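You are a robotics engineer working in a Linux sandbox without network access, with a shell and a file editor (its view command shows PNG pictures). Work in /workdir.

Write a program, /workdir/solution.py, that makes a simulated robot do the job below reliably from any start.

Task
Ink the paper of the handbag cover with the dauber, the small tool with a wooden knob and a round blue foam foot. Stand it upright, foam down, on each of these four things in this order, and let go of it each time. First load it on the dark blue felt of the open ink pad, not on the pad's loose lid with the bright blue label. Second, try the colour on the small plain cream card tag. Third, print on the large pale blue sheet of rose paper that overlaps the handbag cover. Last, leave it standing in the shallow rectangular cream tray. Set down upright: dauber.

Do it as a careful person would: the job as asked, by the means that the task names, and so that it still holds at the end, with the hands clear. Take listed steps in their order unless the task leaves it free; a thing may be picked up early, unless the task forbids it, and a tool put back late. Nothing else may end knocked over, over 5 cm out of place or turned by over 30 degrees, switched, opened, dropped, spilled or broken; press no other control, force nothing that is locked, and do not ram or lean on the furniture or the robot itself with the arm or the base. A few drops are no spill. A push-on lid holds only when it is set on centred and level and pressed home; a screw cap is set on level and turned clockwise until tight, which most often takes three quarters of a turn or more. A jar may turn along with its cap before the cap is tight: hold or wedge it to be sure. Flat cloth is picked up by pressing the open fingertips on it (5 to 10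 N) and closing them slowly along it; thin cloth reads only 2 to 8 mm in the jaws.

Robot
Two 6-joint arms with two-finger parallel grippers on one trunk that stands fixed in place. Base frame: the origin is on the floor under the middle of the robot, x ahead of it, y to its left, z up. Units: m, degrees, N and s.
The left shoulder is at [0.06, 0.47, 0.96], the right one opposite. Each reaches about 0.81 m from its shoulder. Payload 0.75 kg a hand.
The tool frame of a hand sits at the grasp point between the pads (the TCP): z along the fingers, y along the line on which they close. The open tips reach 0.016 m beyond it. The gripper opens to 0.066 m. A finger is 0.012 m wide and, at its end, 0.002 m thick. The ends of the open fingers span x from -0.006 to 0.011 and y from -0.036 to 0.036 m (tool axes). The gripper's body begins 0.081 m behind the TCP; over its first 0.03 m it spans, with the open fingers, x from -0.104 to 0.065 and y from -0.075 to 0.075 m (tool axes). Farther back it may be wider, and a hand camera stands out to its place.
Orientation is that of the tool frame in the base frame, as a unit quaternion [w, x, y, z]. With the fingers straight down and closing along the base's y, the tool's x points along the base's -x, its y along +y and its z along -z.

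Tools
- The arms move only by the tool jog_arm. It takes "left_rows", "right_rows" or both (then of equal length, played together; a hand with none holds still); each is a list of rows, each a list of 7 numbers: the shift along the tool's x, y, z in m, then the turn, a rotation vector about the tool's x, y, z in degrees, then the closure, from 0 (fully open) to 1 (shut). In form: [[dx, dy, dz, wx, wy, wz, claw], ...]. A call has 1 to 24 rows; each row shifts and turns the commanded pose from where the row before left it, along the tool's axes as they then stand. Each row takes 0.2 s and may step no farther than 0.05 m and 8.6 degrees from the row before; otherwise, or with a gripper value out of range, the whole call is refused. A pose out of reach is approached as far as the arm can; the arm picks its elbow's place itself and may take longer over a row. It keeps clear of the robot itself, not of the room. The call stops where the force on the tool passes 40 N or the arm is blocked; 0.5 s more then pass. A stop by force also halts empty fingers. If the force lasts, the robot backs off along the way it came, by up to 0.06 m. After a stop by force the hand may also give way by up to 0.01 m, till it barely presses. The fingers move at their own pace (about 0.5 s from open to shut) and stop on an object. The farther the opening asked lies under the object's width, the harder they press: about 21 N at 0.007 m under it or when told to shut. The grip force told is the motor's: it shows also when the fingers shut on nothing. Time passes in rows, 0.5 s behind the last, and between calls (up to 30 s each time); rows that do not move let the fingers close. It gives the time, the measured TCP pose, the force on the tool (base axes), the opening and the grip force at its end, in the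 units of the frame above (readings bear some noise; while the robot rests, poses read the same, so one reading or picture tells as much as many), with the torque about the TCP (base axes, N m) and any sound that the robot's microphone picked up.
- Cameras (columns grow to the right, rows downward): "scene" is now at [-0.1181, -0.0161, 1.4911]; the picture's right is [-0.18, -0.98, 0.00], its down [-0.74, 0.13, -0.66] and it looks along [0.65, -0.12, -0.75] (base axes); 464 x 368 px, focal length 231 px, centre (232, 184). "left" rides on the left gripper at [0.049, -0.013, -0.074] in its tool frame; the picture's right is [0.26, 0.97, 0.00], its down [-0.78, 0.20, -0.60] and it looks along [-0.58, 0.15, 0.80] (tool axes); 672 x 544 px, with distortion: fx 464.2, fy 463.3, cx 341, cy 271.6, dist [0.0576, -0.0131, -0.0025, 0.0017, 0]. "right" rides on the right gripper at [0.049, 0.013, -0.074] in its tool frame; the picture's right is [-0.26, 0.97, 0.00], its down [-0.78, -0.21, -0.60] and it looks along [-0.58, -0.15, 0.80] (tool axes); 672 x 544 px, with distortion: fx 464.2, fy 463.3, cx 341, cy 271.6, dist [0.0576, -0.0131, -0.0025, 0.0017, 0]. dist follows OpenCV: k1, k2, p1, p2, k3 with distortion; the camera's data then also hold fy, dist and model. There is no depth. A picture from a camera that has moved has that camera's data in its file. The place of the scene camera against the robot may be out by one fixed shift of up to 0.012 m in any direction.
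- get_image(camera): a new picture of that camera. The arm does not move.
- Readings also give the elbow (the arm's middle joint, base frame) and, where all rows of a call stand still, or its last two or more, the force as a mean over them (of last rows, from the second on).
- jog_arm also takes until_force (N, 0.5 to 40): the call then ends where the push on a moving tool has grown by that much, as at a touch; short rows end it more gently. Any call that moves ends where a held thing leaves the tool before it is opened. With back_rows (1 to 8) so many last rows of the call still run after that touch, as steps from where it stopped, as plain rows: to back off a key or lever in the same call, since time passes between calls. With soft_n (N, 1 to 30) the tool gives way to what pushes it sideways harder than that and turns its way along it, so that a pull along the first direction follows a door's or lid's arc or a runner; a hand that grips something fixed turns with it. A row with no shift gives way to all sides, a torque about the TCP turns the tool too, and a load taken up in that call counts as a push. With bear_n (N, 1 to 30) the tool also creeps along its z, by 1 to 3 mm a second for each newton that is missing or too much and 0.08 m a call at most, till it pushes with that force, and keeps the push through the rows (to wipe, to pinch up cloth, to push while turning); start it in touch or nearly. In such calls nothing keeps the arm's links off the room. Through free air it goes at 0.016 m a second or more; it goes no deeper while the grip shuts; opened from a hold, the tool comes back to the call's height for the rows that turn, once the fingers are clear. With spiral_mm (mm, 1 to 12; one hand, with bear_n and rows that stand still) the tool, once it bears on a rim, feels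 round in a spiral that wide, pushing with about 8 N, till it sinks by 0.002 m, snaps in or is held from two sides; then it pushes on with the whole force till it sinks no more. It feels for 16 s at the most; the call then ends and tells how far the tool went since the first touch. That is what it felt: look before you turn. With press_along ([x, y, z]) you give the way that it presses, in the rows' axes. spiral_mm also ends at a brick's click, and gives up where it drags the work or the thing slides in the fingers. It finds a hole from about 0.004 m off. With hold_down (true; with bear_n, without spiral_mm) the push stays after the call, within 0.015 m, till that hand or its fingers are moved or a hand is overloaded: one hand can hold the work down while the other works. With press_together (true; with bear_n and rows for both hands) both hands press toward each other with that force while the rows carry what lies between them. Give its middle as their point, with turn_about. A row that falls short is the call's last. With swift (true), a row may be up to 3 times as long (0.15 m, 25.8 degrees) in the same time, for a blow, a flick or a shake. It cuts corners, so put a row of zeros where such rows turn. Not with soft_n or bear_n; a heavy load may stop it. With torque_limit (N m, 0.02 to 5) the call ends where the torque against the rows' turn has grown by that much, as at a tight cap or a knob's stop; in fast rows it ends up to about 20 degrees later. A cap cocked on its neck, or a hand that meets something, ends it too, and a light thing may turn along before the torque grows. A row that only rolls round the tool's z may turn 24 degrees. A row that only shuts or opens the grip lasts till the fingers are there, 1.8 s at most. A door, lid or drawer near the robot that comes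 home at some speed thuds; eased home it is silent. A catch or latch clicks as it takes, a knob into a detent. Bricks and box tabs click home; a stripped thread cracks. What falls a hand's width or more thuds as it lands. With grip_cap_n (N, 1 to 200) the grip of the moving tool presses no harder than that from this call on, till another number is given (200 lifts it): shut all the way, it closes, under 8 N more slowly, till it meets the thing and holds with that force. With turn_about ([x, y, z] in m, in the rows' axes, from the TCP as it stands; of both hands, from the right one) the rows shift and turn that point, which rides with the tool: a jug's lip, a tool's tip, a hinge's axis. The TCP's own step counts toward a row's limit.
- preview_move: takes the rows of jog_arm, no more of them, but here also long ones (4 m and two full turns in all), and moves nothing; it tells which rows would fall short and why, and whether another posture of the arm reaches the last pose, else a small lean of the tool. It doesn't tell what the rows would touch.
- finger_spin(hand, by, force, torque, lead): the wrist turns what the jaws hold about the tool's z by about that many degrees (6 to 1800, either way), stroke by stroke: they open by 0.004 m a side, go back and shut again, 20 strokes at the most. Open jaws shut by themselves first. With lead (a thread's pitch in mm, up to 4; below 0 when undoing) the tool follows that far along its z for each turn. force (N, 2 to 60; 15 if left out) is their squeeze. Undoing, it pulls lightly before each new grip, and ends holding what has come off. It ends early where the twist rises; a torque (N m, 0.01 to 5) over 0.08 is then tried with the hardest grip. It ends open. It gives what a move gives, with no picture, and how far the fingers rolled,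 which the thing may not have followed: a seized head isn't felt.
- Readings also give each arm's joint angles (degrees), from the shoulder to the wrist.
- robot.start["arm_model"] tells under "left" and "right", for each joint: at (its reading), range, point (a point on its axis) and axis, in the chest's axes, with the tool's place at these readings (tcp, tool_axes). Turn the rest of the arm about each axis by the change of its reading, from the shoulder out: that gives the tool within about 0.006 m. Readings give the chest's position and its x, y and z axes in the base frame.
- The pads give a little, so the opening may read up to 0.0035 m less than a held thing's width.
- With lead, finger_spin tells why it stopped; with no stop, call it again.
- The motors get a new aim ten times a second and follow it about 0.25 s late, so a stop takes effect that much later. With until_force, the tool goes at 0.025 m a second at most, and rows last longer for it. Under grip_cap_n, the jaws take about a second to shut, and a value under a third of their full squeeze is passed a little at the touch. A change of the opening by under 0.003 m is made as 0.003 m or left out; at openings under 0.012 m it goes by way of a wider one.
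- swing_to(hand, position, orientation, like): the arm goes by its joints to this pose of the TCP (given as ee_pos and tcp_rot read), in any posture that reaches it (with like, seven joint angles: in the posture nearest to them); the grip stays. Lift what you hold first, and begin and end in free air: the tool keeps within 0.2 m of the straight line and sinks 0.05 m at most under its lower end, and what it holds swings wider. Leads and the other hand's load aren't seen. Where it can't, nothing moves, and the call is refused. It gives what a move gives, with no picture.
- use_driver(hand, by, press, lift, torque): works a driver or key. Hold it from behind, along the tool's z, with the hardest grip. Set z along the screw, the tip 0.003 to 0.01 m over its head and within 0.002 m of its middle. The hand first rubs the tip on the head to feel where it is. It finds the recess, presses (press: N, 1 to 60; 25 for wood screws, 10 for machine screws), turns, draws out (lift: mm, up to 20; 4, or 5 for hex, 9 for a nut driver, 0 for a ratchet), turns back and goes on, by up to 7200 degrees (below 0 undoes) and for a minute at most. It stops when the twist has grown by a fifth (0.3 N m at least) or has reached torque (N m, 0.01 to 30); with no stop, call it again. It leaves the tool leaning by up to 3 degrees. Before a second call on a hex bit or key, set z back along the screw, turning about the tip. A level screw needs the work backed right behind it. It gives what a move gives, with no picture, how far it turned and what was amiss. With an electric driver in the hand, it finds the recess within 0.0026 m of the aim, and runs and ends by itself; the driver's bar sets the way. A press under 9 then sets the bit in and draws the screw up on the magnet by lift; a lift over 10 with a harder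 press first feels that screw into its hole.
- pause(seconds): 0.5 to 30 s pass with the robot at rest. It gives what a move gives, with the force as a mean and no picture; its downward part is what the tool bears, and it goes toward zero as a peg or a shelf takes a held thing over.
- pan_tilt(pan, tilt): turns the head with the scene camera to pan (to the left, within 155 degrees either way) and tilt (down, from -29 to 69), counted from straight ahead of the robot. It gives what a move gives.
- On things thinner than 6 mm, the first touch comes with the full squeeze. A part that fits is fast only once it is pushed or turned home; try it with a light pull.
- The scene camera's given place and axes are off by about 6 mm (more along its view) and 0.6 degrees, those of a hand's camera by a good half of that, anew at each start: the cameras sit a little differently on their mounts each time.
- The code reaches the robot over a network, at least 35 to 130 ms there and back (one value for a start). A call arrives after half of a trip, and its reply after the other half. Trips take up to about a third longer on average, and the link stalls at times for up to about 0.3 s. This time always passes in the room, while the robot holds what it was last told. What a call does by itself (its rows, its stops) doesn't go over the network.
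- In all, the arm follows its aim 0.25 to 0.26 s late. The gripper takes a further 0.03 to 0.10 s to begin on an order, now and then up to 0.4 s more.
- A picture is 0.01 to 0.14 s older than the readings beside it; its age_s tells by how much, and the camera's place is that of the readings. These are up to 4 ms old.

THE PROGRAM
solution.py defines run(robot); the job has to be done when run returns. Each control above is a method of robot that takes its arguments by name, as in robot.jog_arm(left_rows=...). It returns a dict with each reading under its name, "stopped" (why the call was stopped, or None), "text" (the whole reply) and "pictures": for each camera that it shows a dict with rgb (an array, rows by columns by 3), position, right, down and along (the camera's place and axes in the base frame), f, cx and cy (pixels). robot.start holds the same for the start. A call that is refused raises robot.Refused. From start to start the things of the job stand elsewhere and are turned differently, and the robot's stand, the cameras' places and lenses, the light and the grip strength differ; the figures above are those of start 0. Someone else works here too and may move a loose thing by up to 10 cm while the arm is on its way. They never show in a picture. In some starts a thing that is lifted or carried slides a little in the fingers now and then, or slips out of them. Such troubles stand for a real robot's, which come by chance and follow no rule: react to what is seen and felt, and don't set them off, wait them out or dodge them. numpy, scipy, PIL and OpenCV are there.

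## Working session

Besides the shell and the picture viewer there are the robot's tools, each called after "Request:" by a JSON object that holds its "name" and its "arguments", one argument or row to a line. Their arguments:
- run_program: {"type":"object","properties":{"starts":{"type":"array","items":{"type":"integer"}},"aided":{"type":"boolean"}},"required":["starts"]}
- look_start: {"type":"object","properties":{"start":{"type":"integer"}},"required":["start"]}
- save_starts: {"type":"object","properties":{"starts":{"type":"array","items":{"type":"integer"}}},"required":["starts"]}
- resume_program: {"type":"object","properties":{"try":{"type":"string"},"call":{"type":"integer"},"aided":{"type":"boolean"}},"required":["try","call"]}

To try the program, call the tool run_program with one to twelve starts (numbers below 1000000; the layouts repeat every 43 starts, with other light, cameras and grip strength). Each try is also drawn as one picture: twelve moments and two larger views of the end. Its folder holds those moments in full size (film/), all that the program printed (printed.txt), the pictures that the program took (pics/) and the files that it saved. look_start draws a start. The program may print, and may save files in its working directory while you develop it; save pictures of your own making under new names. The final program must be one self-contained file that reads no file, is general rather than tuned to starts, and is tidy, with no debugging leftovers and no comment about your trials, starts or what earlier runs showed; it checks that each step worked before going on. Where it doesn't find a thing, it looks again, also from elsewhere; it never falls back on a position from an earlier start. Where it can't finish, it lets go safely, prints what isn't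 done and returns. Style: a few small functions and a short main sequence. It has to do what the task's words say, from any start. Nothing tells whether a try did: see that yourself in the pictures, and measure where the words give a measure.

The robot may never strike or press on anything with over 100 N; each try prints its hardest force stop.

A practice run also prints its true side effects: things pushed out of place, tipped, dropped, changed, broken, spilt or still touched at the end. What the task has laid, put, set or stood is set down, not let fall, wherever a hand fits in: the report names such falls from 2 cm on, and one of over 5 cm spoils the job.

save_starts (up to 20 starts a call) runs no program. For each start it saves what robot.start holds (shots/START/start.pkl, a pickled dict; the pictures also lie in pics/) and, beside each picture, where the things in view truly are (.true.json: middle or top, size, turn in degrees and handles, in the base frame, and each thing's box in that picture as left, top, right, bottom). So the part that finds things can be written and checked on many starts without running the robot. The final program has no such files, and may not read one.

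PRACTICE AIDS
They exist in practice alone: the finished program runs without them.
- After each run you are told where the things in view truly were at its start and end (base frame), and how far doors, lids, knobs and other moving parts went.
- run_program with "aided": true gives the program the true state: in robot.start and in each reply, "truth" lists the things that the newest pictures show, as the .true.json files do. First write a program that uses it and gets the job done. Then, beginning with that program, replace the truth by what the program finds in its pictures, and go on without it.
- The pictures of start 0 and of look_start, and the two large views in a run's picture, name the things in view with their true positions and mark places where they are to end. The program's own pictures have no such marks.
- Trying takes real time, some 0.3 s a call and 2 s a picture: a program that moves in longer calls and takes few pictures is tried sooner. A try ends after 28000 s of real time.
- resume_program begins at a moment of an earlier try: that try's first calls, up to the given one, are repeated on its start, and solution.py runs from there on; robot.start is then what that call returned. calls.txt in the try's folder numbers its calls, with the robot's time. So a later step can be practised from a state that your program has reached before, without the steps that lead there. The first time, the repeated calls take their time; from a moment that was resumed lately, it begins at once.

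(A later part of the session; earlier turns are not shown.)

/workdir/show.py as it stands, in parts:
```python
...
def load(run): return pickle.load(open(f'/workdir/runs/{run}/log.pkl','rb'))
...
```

```bash
cd /workdir; sed -n 150,245p runs/013_start52/out.txt | cut -c1-200; cat runs/013_start52/printed.txt | head -20
```

```text
 133.8 >> locate_dauber 
 133.8 >> use  left
 135.0    right move (403 46 920) at (405 48 924) err (2 2 4) F [-0.9 -2.2 -8.7] w 0.05 [-0.1  0.2 -0.4  0.2  2.9  0.5]
 138.6    right move (360 -520 1000) at (358 -519 998) err (-2 1 -2) F [-9.7  6.9 -4.6] w 0.05 [-0.1 -0.2 -0.4  0.2  2.9  1.1]
 139.8    left grip 0.066 at (362 522 999) err  F [-0.6 -0.4  0.9] w 0.0659 
 142.9    left move (404 107 960) at (401 103 958) err (-3 -4 -2) F [-10.    9.4  -0.4] w 0.0659 [0.1 0.2 0.  0.4 1.6 0.6]
 142.9 PIC 20 left true dauber ('(411 40 764)', 94)
 142.9    dauber_fits  (412 68 803) 0.200 False -> [0.278 [(410 61 794) (20 94 995)]] [0.209 [(379 190 803) (72 -60 996)]]
 142.9    dauber_fits  (412 68 763) 0.200 True -> [0.885 [(406 61 755) (-44 993 -112)]] [0.202 [(412 23 759) (25 -986 -162)]]
 142.9 >> pick_up_fallen 
 146.3    left move (360 520 1000) at (359 520 1001) err (-1 0 1) F [-8.7 -6.6 -5. ] w 0.0659 [ 0.1 -0.4  0.   0.3  1.6  1. ]
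 146.3 >> scene 
 146.3 PIC 21 scene true dauber ('(411 40 764)', 94)
 146.3    find_room  -> (352 80 750)
 146.3 >> use  left
 146.3 >> pick  <function Job.pick_up_fallen.<locals>.<lambda> at 0x7f62c51ae5c0>
 147.8    left grip 0.050 at (359 522 1001) err  F [-7.4 -4.9 -0.9] w 0.05 
 151.1    left move (407 43 920) at (408 46 917) err (2 3 -3) F [-12.5  12.7  -1.6] w 0.05 [-0.2 -0.4  0.   0.3  1.6  1.6]
 152.3    left move (407 43 859) at (404 45 853) err (-3 2 -6) F [ 3.3 -2.   5.3] w 0.05 [-0.2 -0.   0.2  0.3  1.6  1.6]
 152.3 PIC 22 left true dauber ('(411 40 764)', 94)
 152.3    dauber_fits  (406 61 755) 0.150 True -> [0.929 [(408 59 760) (-76 997 -17)]] [0.916 [(408 60 755) (-51 988 -141)]]
 153.9    left move (410 42 800) at (409 42 799) err (-1 1 -1) F [ 2.9 -1.   5.6] w 0.05 [-0.2  0.  -0.   0.3  1.6  1.6]
 153.9 PIC 23 left true dauber ('(411 40 764)', 94)
 153.9    dauber_fits  (408 59 760) 0.150 True -> [0.894 [(409 59 755) (-57 986 -155)]] [0.203 [(414 23 749) (-14 -999 -40)]]
 155.7    left move (409 62 761) at (409 62 764) err (0 -1 4) F [ 2.7 -3.  11. ] w 0.0503 [-0.2 -0.3 -0.2  0.1  1.6  1.6]
 156.5    left move (409 62 761) at (409 62 764) err (0 -1 4) F [ 6.3 -0.9 16.6] w 0.0503 [-0.2 -0.7 -0.2  0.1  1.6  1.6]
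 157.3    left move (409 62 761) at (412 59 765) err (3 -3 4) F [-13.3  14.9  12.2] w 0.0505 [-0.2 -0.7 -0.2  0.1  1.6  1.6]
 158.1 STOPPED time_s: 158.1
left_ee_pos: [0.4104, 0.0565, 0.7644]
left_tcp_rot: [0.18, 0.7, -0.664, 0.193]
left_force: [4.8, -3.7, -1.6]
left_mean force: [-13.94, 15.54, 14.54]
left_wrist_torque: [-0.05, -0.37, 0.24]
left_gripper_width: 0.0302
left_gripper_force: 0.1
left_joint angles: [42.2, 42.3, 0.0, 90.9, 43.
 158.1 >> recover 
 158.1 >> set_down  (412 59 765) .
 159.3    left move (412 59 790) at (416 55 795) err (4 -4 5) F [-1.   0.  -9.9] w 0.0213 [-0.2 -0.7 -0.2  0.1  1.5  1.6]
 160.1    left move (412 59 790) at (411 60 790) err (-1 1 1) F [ 13.  -11.9  -9.3] w 0.0213 [-0.2 -0.7 -0.1  0.1  1.5  1.6]
 161.1    left move (411 60 780) at (409 60 783) err (-2 1 3) F [ 0.6 -0.6  5.2] w 0.0213 [-0.2 -1.1 -0.1  0.1  1.5  1.6]
 169.1    left lower_to_touch 0.765 at (409 60 764) err  F [-10.   10.4  13.8] w 0.0213 
 170.9    left grip 0.050 at (410 60 764) err  F [ 2.  -0.4  1.4] w 0.0502 
 172.9    left move (409 82 863) at (409 81 864) err (0 -1 1) F [ 10.1 -10.3  -7.7] w 0.0502 [-0.2 -1.1 -0.5  0.2  1.7  1.6]
 174.1    left grip 0.050 at (409 81 864) err  F [ 10.2 -10.4  -7.1] w 0.0502 
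 175.3    left move (409 81 920) at (412 78 929) err (3 -4 9) F [ 0.1 -1.1 -8.9] w 0.0502 [-0.2 -1.1 -0.5  0.2  1.5  0.4]
 175.3 >> try_step  pad
 175.3 >> locate  pad
 178.3    left move (360 520 1000) at (361 518 997) err (1 -2 -3) F [-8.  -7.2 -3.8] w 0.0502 [-0.2 -0.2 -0.5  0.2  1.5  0.3]
 178.3 >> scene 
 178.3 PIC 24 scene true dauber ('(411 42 764)', 94)
 178.3    find_spot  pad (380 0 762) 0.460 0.620 -> [(421 -45 762) 0.000]
 178.3    find_spot  tag (380 0 750) 0.460 0.620 -> [(238 155 750) 0.628]
 178.3    find_spot  paper (380 0 751) 0.460 0.620 -> [(575 199 751) 0.209]
 178.3    find_spot  tray (380 0 753) 0.460 0.620 -> [(286 -281 753) 1.152]
 178.3 >> locate_dauber 
 178.3 >> use  left
 182.6    left grip 0.066 at (362 521 998) err  F [2.6 1.3 1.6] w 0.0659 
 185.5    left move (402 120 960) at (399 122 965) err (-3 1 5) F [-10.3   9.5  -0.2] w 0.0659 [-0.3 -0.8 -0.5  0.2  1.5  0.3]
 185.5 PIC 25 left true dauber ('(411 42 764)', 94)
 185.5    dauber_fits  (409 81 803) 0.200 False -> [0.262 [(412 58 792) (71 17 997)]] [0.197 [(375 209 804) (45 -62 997)]]
 185.5    dauber_fits  (409 81 763) 0.200 True -> [0.863 [(406 61 755) (-75 994 -76)]] [0.194 [(407 24 757) (183 -983 -12)]]
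 185.5 >> pick_up_fallen 
 189.0    left move (360 520 1000) at (361 518 999) err (1 -3 -1) F [-9.6 -7.  -4.1] w 0.0659 [-0.3 -0.2 -0.5  0.3  1.5  0.2]
 189.0 >> scene 
 189.0 PIC 26 scene true dauber ('(411 42 764)', 94)
 189.0    find_room  -> (352 80 750)
 189.0 >> use  left
 189.0 >> pick  <function Job.pick_up_fallen.<locals>.<lambda> at 0x7f62c517fb00>
 190.5    left grip 0.050 at (361 519 999) err  F [-5.5 -3.8 -1.2] w 0.05 
 193.7    left move (407 44 920) at (404 44 925) err (-3 0 5) F [-12.4  11.2  -1.3] w 0.05 [-0.1 -1.1 -0.5  0.3  1.5  0.6]
 194.9    left move (407 44 857) at (405 47 855) err (-2 3 -3) F [ 2.  -2.5  5.6] w 0.05 [-0.1 -1.  -0.3  0.3  1.5  0.6]
 194.9 PIC 27 left true dauber ('(411 42 764)', 94)
 194.9    dauber_fits  (406 61 755) 0.150 True -> [0.914 [(407 62 754) (-79 988 -132)]] [0.182 [(409 27 746) (216 -973 -72)]]
 196.5    left move (408 45 798) at (407 47 796) err (-2 2 -2) F [ 1.4 -1.8  5.8] w 0.05 [-0.1 -1.  -0.3  0.3  1.5  0.6]
 196.5 PIC 28 left true dauber ('(411 42 764)', 94)
 196.5    dauber_fits  (407 62 754) 0.150 True -> [0.919 [(409 61 754) (-79 990 -112)]] [0.202 [(412 25 751) (-59 -998 17)]]
 198.3    left move (408 64 760) at (407 64 764) err (-2 -1 4) F [ 2.  -1.8  9.8] w 0.0503 [-0.1 -1.4 -0.6  0.3  1.5  0.6]
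 199.2    left move (408 64 760) at (407 64 764) err (-2 -1 4) F [ 2.1 -1.9 15.1] w 0.0503 [-0.1 -1.8 -0.6  0.3  1.5  0.6]
 200.0    left move (408 64 760) at (407 64 764) err (-1 -1 4) F [ 3.1 -0.2 21.3] w 0.0507 [-0.1 -2.3 -0.6  0.3  1.5  0.6]
 200.9 STOPPED time_s: 200.9
left_ee_pos: [0.4032, 0.0627, 0.7641]
left_tcp_rot: [0.185, 0.712, -0.652, 0.184]
left_force: [-0.7, -0.4, -1.2]
left_mean force: [-2.47, 2.43, 21.08]
left_wrist_torque: [-0.09, -0.32, 0.23]
left_gripper_width: 0.0336
left_gripper_force: 0.0
left_joint angles: [42.1, 41.2, 0.0, 93.1, 4
 200.9 >> recover 
 200.9 >> set_down  (407 64 764) .
 202.1    left move (407 64 789) at (405 65 786) err (-2 1 -4) F [ 11.  -10.9 -10.6] w 0.0224 [-0.1 -2.3 -0.6  0.3  1.7  0.6]
 202.9    left move (407 64 789) at (409 63 792) err (2 -1 3) F [ 5.4 -5.4 -7.8] w 0.0224 [-0.1 -2.3 -0.6  0.3  1.7  0.6]
 203.7    left move (407 64 789) at (406 64 790) err (-1 0 1) F [11.8 -9.8 -8.5] w 0.0222 [-0.1 -2.3 -0.6  0.3  1.7  0.6]
 204.8    left move (406 64 780) at (398 69 765) err (-7 5 -15) F [ 2.4 -1.5  6.3] w 0.0222 [-0.1 -0.9 -0.6  0.3  1.7  0.6]
 206.8    left lower_to_touch 0.764 at (400 68 764) err  F [-4.2  5.6 11.9] w 0.0222 
dropped at pick 1 (640 -224 822)
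On the way to the pad: test drop
On the way to the pad: stopped in row 1 (left hand): the force on the tool passed its limit at 47 N (the readings are from after the stop); the commanded pose is now the measured one
On the way to the pad: stopped in row 1 (left hand): the force on the tool passed its limit at 51 N (the readings are from after the stop); the commanded pose is now the measured one
On the way to the pad: stopped in row 1 (left hand): the force on the tool passed its limit at 47 N (the readings are from after the stop); the commanded pose is now the measured one
On the way to the pad: stopped in row 1 (left hand): the force on the tool passed its limit at 50 N (the readings are from after the stop); the commanded pose is now the measured one
On the way to the pad: stopped in row 1 (left hand): the force on the tool passed its limit at 55 N (the readings are from after the stop); the commanded pose is now the measured one
On the way to the pad: stopped in row 1 (left hand): the force on the tool passed its limit at 53 N (the readings are from after the stop); the commanded pose is now the measured one
On the way to the pad: stopped in row 1 (left hand): the force on the tool passed its limit at 58 N (the readings are from after the stop); the commanded pose is now the measured one
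On the way to the pad: stopped in row 1 (left hand): the force on the tool passed its limit at 50 N (the readings are from after the stop); the commanded pose is now the measured one
On the way to the pad: stopped in row 1 (left hand): the force on the tool passed its limit at 54 N (the readings are from after the stop); the commanded pose is now the measured one
On the way to the pad: stopped in row 1 (left hand): the force on the tool passed its limit at 66 N (the readings are from after the stop); the commanded pose is now the measured one
On the way to the pad: stopped in row 1 (left hand): the force on the tool passed its limit at 55 N (the readings are from after the stop); the commanded pose is now the measured one
On the way to the pad: stopped in row 1 (left hand): the force on the tool passed its limit at 40 N (the readings are from after the stop); the commanded pose is now the measured one
On the way to the pad: stopped in row 1 (left hand): the force on the tool passed its limit at 54 N (the readings are from after the stop); the commanded pose is now the measured one
On the way to the pad: stopped in row 1 (left hand): the force on the tool passed its limit at 41 N (the readings are from after the stop); the commanded pose is now the measured one
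Not done: standing the dauber on the pad, tag, paper, tray
 t 639.3
```

```bash
cd /workdir; awk '/DROPPED/{f=1} f' runs/013_start53/out.txt | head -70 | cut -c1-200; tail -20 runs/013_start53/out.txt | cut -c1-200
```

```text
  33.4 DROPPED
  36.0 >> recover 
  37.2    right grip 0.050 at (596 -190 823) err  F [-13.3  -6.5   0.9] w 0.0498 
  37.2 >> try_step  pad
  37.2 >> locate  pad
  37.2 >> recover 
  38.4    right grip 0.050 at (596 -190 823) err  F [-11.6  -4.9   1.4] w 0.0498 
  38.4 >> try_step  pad
  38.4 >> locate  pad
  38.4 >> recover 
  39.6    right grip 0.050 at (596 -190 823) err  F [-10.7  -5.2   1.2] w 0.0498 
  39.6 >> try_step  pad
  39.6 >> locate  pad
  39.6 >> recover 
  40.8    right grip 0.050 at (596 -190 823) err  F [-10.7  -4.6   0.8] w 0.0498 
  40.8 >> try_step  pad
  40.8 >> locate  pad
  40.8 >> recover 
  42.0    right grip 0.050 at (596 -190 823) err  F [-8.8 -4.4  2. ] w 0.0498 
  42.0 >> try_step  pad
  42.0 >> locate  pad
  42.0 >> recover 
  43.2    right grip 0.050 at (596 -190 823) err  F [-8.8 -4.   0.6] w 0.0498 
  43.2 >> try_step  pad
  43.2 >> locate  pad
  43.2 >> recover 
  44.4    right grip 0.050 at (596 -189 822) err  F [-8.5 -4.2  1.6] w 0.0498 
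  44.4 >> try_step  pad
  44.4 >> locate  pad
  44.4 >> recover 
  45.6    right grip 0.050 at (596 -189 822) err  F [-7.9 -4.2  1.4] w 0.0498 
  45.6 >> try_step  pad
  45.6 >> locate  pad
  45.6 >> recover 
  46.8    right grip 0.050 at (596 -189 822) err  F [-7.6 -4.   0.7] w 0.0498 
  46.8 >> try_step  pad
  46.8 >> locate  pad
  46.8 >> recover 
  48.0    right grip 0.050 at (596 -189 822) err  F [-7.6 -4.   0.9] w 0.0498 
  48.0 >> try_step  pad
  48.0 >> locate  pad
  48.0 >> recover 
  49.2    right grip 0.050 at (596 -189 822) err  F [-6.9 -3.1  2.6] w 0.0498 
  49.2 >> try_step  pad
  49.2 >> locate  pad
  49.2 >> recover 
  50.4    right grip 0.050 at (596 -189 822) err  F [-6.5 -3.   0.9] w 0.0498 
  50.4 >> try_step  pad
  50.4 >> locate  pad
  50.4 >> recover 
  51.6    right grip 0.050 at (596 -190 822) err  F [-21.9 -11.2   0.2] w 0.0498 
  51.6 >> try_step  pad
  51.6 >> locate  pad
  51.6 >> recover 
  52.8    right grip 0.050 at (596 -189 822) err  F [-20.6 -11.1   1.2] w 0.0498 
  52.8 >> try_step  pad
  52.8 >> locate  pad
  52.8 >> recover 
  54.0    right grip 0.050 at (596 -189 822) err  F [-19.5 -10.2   0.5] w 0.0498 
  54.0 >> try_step  pad
  54.0 >> locate  pad
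  54.0 >> recover 
  55.2    right grip 0.050 at (596 -189 822) err  F [-17.9  -8.6   0.5] w 0.0498 
  55.2 Traceback (most recent call last):
  File "solution.py", line 657, in run
    try: _run(_R(robot))
         ~~~~^^^^^^^^^^^
  File "solution.py", line 599, in run
    job.arm.park()
    ~~~~~~~~~~~~^^
  55.2    right grip 0.050 at (596 -189 822) err  F [-17.9  -8.6   0.5] w 0.0498 
  55.2 Traceback (most recent call last):
  File "solution.py", line 657, in run
    try: _run(_R(robot))
         ~~~~^^^^^^^^^^^
  File "solution.py", line 599, in run
    job.arm.park()
    ~~~~~~~~~~~~^^
  File "solution.py", line 387, in park
    self.travel(self.home, self.facing(self.home, LEANS[0]))
    ~~~~~~~~~~~^^^^^^^^^^^^^^^^^^^^^^^^^^^^^^^^^^^^^^^^^^^^^
  File "solution.py", line 376, in travel
    self.move(at_height(self.pos, 0.96))
    ~~~~~~~~~^^^^^^^^^^^^^^^^^^^^^^^^^^^
  File "solution.py", line 637, in f
    r=g(*a,**k)
  File "solution.py", line 354, in move
    raise Trouble("a place is out of reach")
<run_path>.Trouble: a place is out of reach
```

```bash
cd /workdir; awk '/DROPPED/{f=1} f' runs/013_start55/out.txt | grep -v "grip\|>> use" | head -40 | cut -c1-200; cat show.py; sed -n 100,150p runs/013_start52/out.txt | cut -c1-180
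```

```text
  71.8 DROPPED
  74.4 >> recover 
  77.1    left move (259 72 920) at (258 68 923) err (-1 -4 3) F [ 0.6 -0.5 -6.6] w 0.0498 [-0.6 -0.5 -0.7  0.3  2.5 -1. ]
  77.1 >> try_step  tag
  77.1 >> locate  tag
  80.0    left move (360 520 1000) at (355 512 990) err (-5 -8 -10) F [-10.8  -6.6  -4.7] w 0.0498 [-0.6 -0.3 -0.7  1.8  2.5  0.4]
  80.0 >> scene 
  80.0 PIC 11 scene true dauber ('(243 263 764)', 94)
  80.0    find_spot  pad (380 0 762) 0.460 0.620 -> [(270 73 762) 0.000]
  80.0    find_spot  tag (380 0 750) 0.460 0.620 -> [(339 183 750) 1.047]
  80.0    find_spot  paper (380 0 751) 0.460 0.620 -> [(575 203 751) 0.105]
  80.0    find_spot  tray (380 0 753) 0.460 0.620 -> [(258 -256 753) 0.209]
  80.0 >> locate_dauber 
  86.3    left move (271 109 960) at (269 110 956) err (-2 1 -4) F [-9.1 10.  -2.2] w 0.0657 [-0.6  0.8 -0.7  1.8  2.5 -0.4]
  86.3 PIC 12 left true dauber ('(243 263 764)', 94)
  86.3    dauber_fits  (260 71 803) 0.200 False -> [0.170 [(280 208 801) (-100 -113 989)]] [0.118 [(237 236 802) (-61 4 998)]]
  86.3    dauber_fits  (260 71 763) 0.200 True -> [0.535 [(227 258 763) (-838 -542 -62)]] [0.123 [(280 211 766) (-950 301 -76)]]
  89.7    left move (360 520 1000) at (354 525 1000) err (-6 5 0) F [-9.3 -7.2 -5. ] w 0.0657 [-0.6 -0.1 -0.7  1.2  2.5 -0.2]
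  89.7 >> scene 
  89.7 PIC 13 scene true dauber ('(243 263 764)', 94)
  89.7    dauber_fits  (380 0 803) 0.460 False -> [0.487 [(508 -30 807) (6 101 995)]] [0.446 [(612 -284 811) (122 -71 990)]]
  95.6    right move (490 -66 960) at (487 -67 958) err (-3 -1 -2) F [-14.5 -11.5  -3.5] w 0.066 [-0.1  0.1 -0.3  0.3  1.7  1.1]
  95.6 PIC 14 right true dauber ('(243 263 764)', 94)
  95.6    dauber_fits  (508 -30 803) 0.200 False -> [0.317 [(452 8 801) (115 -14 993)]] [0.026 [(526 -66 801) (-8 -42 999)]]
  95.6    dauber_fits  (508 -30 763) 0.200 True -> [0.100 [(453 9 765) (995 -3 -100)]] [0.075 [(498 -62 761) (-981 -177 -83)]]
  99.3    right move (582 -311 960) at (581 -311 956) err (-1 -1 -4) F [-12.8  -2.1  -3.2] w 0.066 [-0.1  0.1 -0.3  0.2  1.7  1.3]
  99.3 PIC 15 right true dauber ('(243 263 764)', 94)
  99.3    dauber_fits  (612 -284 803) 0.200 False -> [0.351 [(635 -288 799) (-167 159 973)]] [0.345 [(580 -285 793) (-46 97 994)]]
  99.3    dauber_fits  (612 -284 763) 0.200 True -> [0.245 [(643 -307 766) (-240 -968 -67)]] [0.232 [(650 -271 740) (155 976 -150)]]
 102.7    right move (580 -310 960) at (580 -312 954) err (-1 -2 -6) F [17.9  3.  -1.8] w 0.066 [-0.1  0.1 -0.3  0.2  2.2  1.3]
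 102.7 PIC 16 right true dauber ('(243 263 764)', 94)
 102.7    dauber_fits  (610 -283 803) 0.200 False -> [0.405 [(636 -300 792) (-147 60 987)]] [0.340 [(580 -290 800) (10 -35 999)]]
 102.7    dauber_fits  (610 -283 763) 0.200 True -> [0.230 [(646 -271 757) (96 993 -62)]] [0.204 [(634 -290 802) (-67 997 -41)]]
 102.7    dauber_fits  (380 0 763) 0.460 True -> [0.440 [(543 -28 769) (977 203 -59)]] [0.411 [(485 -406 768) (-996 -22 -87)]]
 109.0    right move (525 -64 960) at (527 -66 959) err (3 -2 -1) F [-16.5 -13.3  -3.1] w 0.066 [-0.5  0.2 -0.3  0.2  2.2  1.4]
 109.0 PIC 17 right true dauber ('(243 263 764)', 94)
 109.0    dauber_fits  (543 -28 803) 0.200 False -> [0.245 [(485 9 804) (113 -17 994)]] [0.060 [(595 28 802) (23 -31 999)]]
 109.0    dauber_fits  (543 -28 763) 0.200 True -> [0.089 [(504 -63 757) (-979 -194 -58)]] [0.084 [(486 12 767) (929 -368 -42)]]
 113.4    right move (461 -438 960) at (459 -439 961) err (-1 -1 1) F [13.2 -1.8 -1.6] w 0.066 [-0.5  0.2  0.   0.2  1.7  1.4]
 113.4 PIC 18 right true dauber ('(243 263 764)', 94)
import sys,pickle,numpy as np,cv2
from tools import grid
import core as C
from types import SimpleNamespace as NS
def load(run): return pickle.load(open(f'/workdir/runs/{run}/log.pkl','rb'))
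def view(e):
    c,p,tr,a,L=e
    return C.View(p,NS(pos=a[0],axes=a[1],width=a[2],holding=lambda:a[3]) if a else None)
def und(p):
    K=np.array([[p['f'],0,p['cx']],[0,p.get('fy',p['f']),p['cy']],[0,0,1]])
    return cv2.undistort(p['rgb'],K,np.array(p.get('dist',[0.]*5)))
def box(im,v,name,pos,ang,col):
    k=C.KINDS[name]; g=C.level_grid(0,.15,.001); P=g[C.beyond(g,k,ang)<0]+pos+C.UP*(k.rim-k.floor)
    cv2.polylines(im,[cv2.convexHull(v.project(P).astype(np.int32))],True,col,2)
def daub(im,v,d,col):
    m=np.zeros(im.shape[:2],np.uint8); R=C.rings(C.Dauber(*d))
    for k in range(len(R)-1): cv2.fillConvexPoly(m,cv2.convexHull(v.project(R[k:k+2].reshape(-1,3)).astype(np.int32)),1)
    cv2.drawContours(im,cv2.findContours(m,cv2.RETR_LIST,cv2.CHAIN_APPROX_NONE)[0],-1,col,1)
def draw(e,label='',scale=.6):
    v=view(e); im=und(e[1])
    for n,ar,r in e[4]:
        if n=='find_spot' and r: box(im,v,ar[0],r[0],r[1],(255,0,0))
        if n=='dauber_fits' and r: daub(im,v,r[0][1],(255,0,0)); label+=' %.2f'%r[0][0]
    im=cv2.resize(im,None,fx=scale,fy=scale,interpolation=cv2.INTER_AREA) if e[0]!='scene' else im
    cv2.putText(im,label,(6,18),0,.55,(255,255,255),1); return im
if __name__=='__main__':
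    ims=[]
    for a in sys.argv[1:]:
        run,idx=a.split(':'); L=load(run)
        for i in map(int,idx.split(',')): ims.append(draw(L[i],f'{run[4:]} #{i%len(L)}'))
    grid(ims,4,'/workdir/tmp/a.png')
  84.3    dauber_fits  (227 132 803) 0.200 False -> [0.314 [(242 248 797) (-172 -135 976)]] [0.042 [(193 61 797) (10 -1 1000)]]
  84.3    dauber_fits  (227 132 763) 0.200 True -> [0.182 [(250 247 767) (880 -467 -83)]] [0.022 [(179 45 761) (-924 -377 -61)]]
  84.3 >> use  right
  87.6    left move (360 520 1000) at (360 519 999) err (0 -1 -1) F [-9.  -6.3 -2.9] w 0.0659 [-0.6 -0.2  0.   0.4  1.6  0.9]
  88.8    right grip 0.066 at (356 -520 1000) err  F [ 8.4 -3.7 -0.2] w 0.0659 
  91.0    right move (333 -310 960) at (333 -310 962) err (-0 -1 3) F [-12.   -3.5  -2.1] w 0.0659 [-0.3 -0.4 -0.2  0.5  1.4  1. ]
  91.0 PIC 14 right true dauber ('(660 -194 764)', 94)
  91.0    dauber_fits  (330 -270 803) 0.200 False -> [0.115 [(253 -385 796) (35 -2 999)]] [0.045 [(330 -195 806) (38 22 999)]]
  91.0    dauber_fits  (330 -270 763) 0.200 True -> [0.102 [(325 -168 756) (-996 24 -78)]] [0.070 [(246 -394 757) (-885 -453 -108)]]
  91.0 >> use  right
  92.7    right grip 0.066 at (333 -309 962) err  F [-9.3 -2.7 -0.1] w 0.0659 
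  94.5    right move (481 -305 960) at (478 -304 958) err (-2 1 -2) F [-14.2  -3.8  -2.1] w 0.0659 [-0.2 -0.1 -0.2  0.5  1.4  1. ]
  94.5 PIC 15 right true dauber ('(660 -194 764)', 94)
  94.5    dauber_fits  (500 -270 803) 0.200 False -> [0.529 [(495 -423 804) (-44 91 995)]] [0.182 [(592 -286 802) (-163 -76 984)]]
  94.5    dauber_fits  (500 -270 763) 0.200 True -> [0.244 [(595 -252 752) (-289 955 -57)]] [0.196 [(600 -248 767) (28 972 -231)]]
  94.5 >> use  right
  96.9    right grip 0.066 at (480 -304 958) err  F [-11.6  -3.1  -0.3] w 0.0659 
  98.5    right move (629 -295 960) at (628 -294 956) err (-0 0 -4) F [-20.   -5.1  -3.5] w 0.0659 [-0.2  0.1 -0.2  0.5  1.4  1.3]
  98.5 PIC 16 right true dauber ('(660 -194 764)', 94)
  98.5    dauber_fits  (660 -270 803) 0.200 False -> [0.346 [(599 -284 795) (79 62 995)]] [0.320 [(664 -181 781) (9 72 997)]]
  98.5    dauber_fits  (660 -270 763) 0.200 True -> [0.774 [(665 -173 766) (371 927 -53)]] [0.546 [(665 -177 773) (177 975 -132)]]
  98.5 >> pick_up_fallen 
 102.4    right move (360 -520 1000) at (361 -522 1000) err (1 -1 -0) F [12.3 -6.1  1.2] w 0.0659 [-0.2  0.1 -0.1  0.4  1.4  1.3]
 102.4 >> scene 
 102.4 PIC 17 scene true dauber ('(660 -194 764)', 94)
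 102.4    find_room  -> (412 68 750)
 102.4 >> use  right
 102.4 >> pick  <function Job.pick_up_fallen.<locals>.<lambda> at 0x7f62c517f560>
 104.0    right grip 0.050 at (358 -522 999) err  F [ 5.5 -2.2 -2. ] w 0.05 
 106.8    right move (632 -222 920) at (631 -221 920) err (-1 1 0) F [-21.4  -9.1  -2.6] w 0.05 [-0.1 -0.2 -0.1  0.4  1.4  1.9]
 108.0    right move (632 -222 867) at (629 -222 861) err (-3 0 -6) F [5.  2.3 5.8] w 0.05 [-0.1  0.1  0.1  0.4  1.4  1.9]
 108.0 PIC 18 right true dauber ('(660 -194 764)', 94)
 108.0    dauber_fits  (665 -173 766) 0.150 True -> [0.640 [(662 -170 765) (168 977 -128)]] [0.181 [(610 -291 762) (393 -919 -41)]]
 109.6    right move (639 -225 809) at (645 -228 813) err (6 -3 4) F [-22.7  -6.6   2.7] w 0.05 [-0.1  0.3  0.1  0.1  1.4  0.9]
 109.6 PIC 19 right true dauber ('(660 -194 764)', 94)
 109.6    dauber_fits  (662 -170 765) 0.150 True -> [0.630 [(661 -171 765) (168 980 -108)]] [0.227 [(593 -297 744) (217 -976 6)]]
 112.0    right move (659 -173 771) at (660 -174 771) err (1 -1 0) F [-22.9 -10.4   6.7] w 0.05 [-0.2  0.4  0.1  0.1  1.4  0.6]
 113.4    right grip 0 at (660 -174 771) err  F [-19.   -8.4   4.9] w 0.023 
 115.4    right move (660 -174 848) at (656 -175 828) err (-4 -1 -20) F [ 3.7  1.8 -7.8] w 0.023 [-0.2  0.4  0.1  0.1  3.2  0.4]
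 116.4    right move (660 -174 848) at (659 -174 849) err (-1 0 1) F [25.9 11.1 -4.5] w 0.023 [-0.2  0.4  0.1  0.1  3.   0.4]
 117.7    right move (659 -174 920) at (657 -174 917) err (-2 -1 -3) F [-4.8 -1.7 -8.3] w 0.023 [-0.2  0.4  0.1  0.1  2.7  1.3]
 120.2    right move (412 68 920) at (412 70 923) err (0 2 3) F [-16.4 -22.8  -2.9] w 0.023 [-0.1  0.3  0.1  0.1  2.7  1.1]
 121.6    right move (412 68 848) at (413 68 849) err (1 -0 1) F [3.5 6.2 5.9] w 0.023 [-0.1  0.3 -0.2  0.1  2.7  1.1]
 121.6 >> set_down  (412 68 770) .
 123.3    right move (412 68 795) at (412 66 794) err (0 -2 -1) F [2.7 2.8 4.5] w 0.023 [-0.1  0.4 -0.3  0.1  2.7  1.1]
 124.3    right move (412 66 784) at (411 66 784) err (-2 -1 -0) F [3.4 5.5 5.5] w 0.023 [-0.1  0.2 -0.3  0.1  2.7  1.1]
 130.4    right lower_to_touch 0.770 at (412 66 771) err  F [ -8.8 -12.4  11.8] w 0.023 
 131.8    right grip 0.050 at (408 68 769) err  F [-16.7 -21.2  10.6] w 0.0496 
 133.8    right move (403 46 868) at (403 46 868) err (-0 0 -1) F [14.3 18.9 -4.9] w 0.05 [-0.1  0.2 -0.4  0.2  2.9  1.1]
 133.8 >> try_step  pad
 133.8 >> locate_dauber 
```

```bash
cd /workdir; python show.py 013_start55:11,12 013_start52:6,8,16,18,19,22
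```

```text
(no output)
```

View /workdir/tmp/a.png

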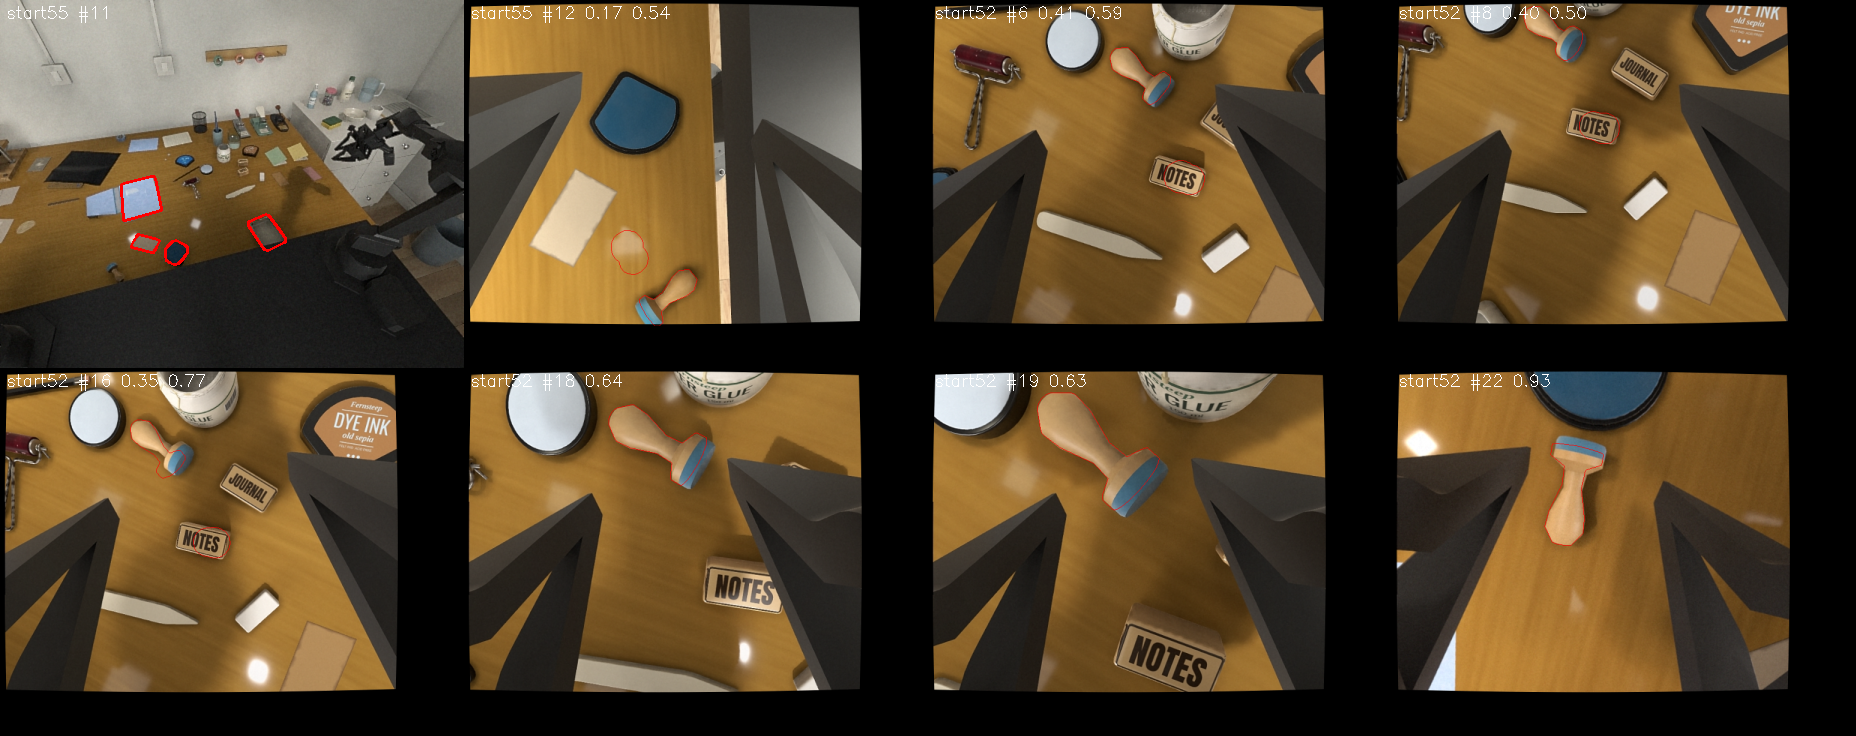

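```bash
cd /workdir; cat > tmp/t_ly.py <<'E'
import sys,glob,pickle,numpy as np
sys.path.insert(0,'/workdir')
T=[];F=[];U=[]
for r in sorted(glob.glob('/workdir/runs/'+sys.argv[1])):
    for i,(c,p,tr,a,L) in enumerate(pickle.load(open(r+'/log.pkl','rb'))):
        if c=='scene': continue
        d=[t for t in tr or [] if t['name']=='ink dauber' and 'centre' in t]
        if not d: continue
        d=d[0]
        for n,ar,res in L:
            if n!='dauber_fits': continue
            for q,(k,ax) in res:
                mid=k-0.02*ax; e=np.linalg.norm((mid-d['centre'])[:2])
                if ar[2]: (T if e<0.02 and d['tilt']>60 else F).append((round(q,2),r[-7:],i,round(e*1000),d['tilt']))
                elif d['tilt']>60 or e>.03: U.append((round(q,2),r[-7:],i,round(e*1000)))
print('true',sorted(x[0] for x in T)); print('false lying',len(F),sorted(F)[-8:]); print('false upright',len(U),sorted(U)[-5:])
E
python tmp/t_ly.py '013_*'; sed -n 1,5p runs/013_start55/printed.txt; grep -c PIC runs/013_start55/out.txt
```

```text
true [np.float64(-0.0), np.float64(0.09), np.float64(0.11), np.float64(0.11), np.float64(0.11), np.float64(0.11), np.float64(0.12), np.float64(0.12), np.float64(0.13), np.float64(0.13), np.float64(0.14), np.float64(0.15), np.float64(0.15), np.float64(0.15), np.float64(0.16), np.float64(0.16), np.float64(0.17), np.float64(0.17), np.float64(0.17), np.float64(0.17), np.float64(0.17), np.float64(0.18), np.float64(0.18), np.float64(0.18), np.float64(0.18), np.float64(0.19), np.float64(0.19), np.float64(0.19), np.float64(0.19), np.float64(0.19), np.float64(0.19), np.float64(0.2), np.float64(0.2), np.float64(0.2), np.float64(0.2), np.float64(0.2), np.float64(0.2), np.float64(0.2), np.float64(0.2), np.float64(0.2), np.float64(0.21), np.float64(0.21), np.float64(0.21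), np.float64(0.21), np.float64(0.21), np.float64(0.21), np.float64(0.21), np.float64(0.21), np.float64(0.21), np.float64(0.21), np.float64(0.22), np.float64(0.22), np.float64(0.22), np.float64(0.22), np.float64(0.22), np.float64(0.22), np.float64(0.23), np.float64(0.23), np.float64(0.23), np.float64(0.23), np.float64(0.24), np.float64(0.24), np.float64(0.24), np.float64(0.24), np.float64(0.25), np.float64(0.25), np.float64(0.26), np.float64(0.26), np.float64(0.26), np.float64(0.26), np.float64(0.26), np.float64(0.27), np.float64(0.28), np.float64(0.33), np.float64(0.38), np.float64(0.48), np.float64(0.48), np.float64(0.49), np.float64(0.49), np.float64(0.5), np.float64(0.5), np.float64(0.5), np.float64(0.5), np.float64(0.5), np.float64(0.5), np.float64(0.5), np.float64(0.51), np.float64(0.51), np.float64(0.51), np.float64(0.51), np.float64(0.51), np.float64(0.51), np.float64(0.54), np.float64(0.55), np.float64(0.59), np.float64(0.63), np.float64(0.64), np.float64(0.76), np.float64(0.77), np.float64(0.77), np.float64(0.79), np.float64(0.79), np.float64(0.8), np.float64(0.82), np.float64(0.82), np.float64(0.84), np.float64(0.85), np.float64(0.86), np.float64(0.86), np.float64(0.87), np.float64(0.87), np.float64(0.87), np.float64(0.87), np.float64(0.87), np.float64(0.88), np.float64(0.88), np.float64(0.88), np.float64(0.88), np.float64(0.88), np.float64(0.89), np.float64(0.9), np.float64(0.9), np.float64(0.9), np.float64(0.91), np.float64(0.91), np.float64(0.91), np.float64(0.91), np.float64(0.92), np.float64(0.92), np.float64(0.92), np.float64(0.92), np.float64(0.92), np.float64(0.92), np.float64(0.92), np.float64(0.92), np.float64(0.92), np.float64(0.92), np.float64(0.92), np.float64(0.93), np.float64(0.93), np.float64(0.93), np.float64(0.93), np.float64(0.93), np.float64(0.93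), np.float64(0.93), np.float64(0.93), np.float64(0.93), np.float64(0.94)]
false lying 2501 [(np.float64(0.47), 'start55', 232, 688, 94), (np.float64(0.47), 'start55', 259, 687, 94), (np.float64(0.47), 'start55', 313, 686, 94), (np.float64(0.48), 'start55', 97, 688, 94), (np.float64(0.48), 'start55', 124, 688, 94), (np.float64(0.48), 'start55', 178, 688, 94), (np.float64(0.48), 'start55', 205, 686, 94), (np.float64(0.5), 'start55', 70, 689, 94)]
false upright 2224 [(np.float64(0.52), 'start55', 120, 686), (np.float64(0.53), 'start52', 15, 283), (np.float64(0.53), 'start55', 118, 693), (np.float64(0.53), 'start55', 147, 685), (np.float64(0.53), 'start55', 280, 692)]
dropped at pick 2 (260 71 819)
On the way to the tag: test drop
On the way to the tag: the dauber was not found
On the way to the tag: the dauber was not found
On the way to the tag: the dauber was not found
389
```

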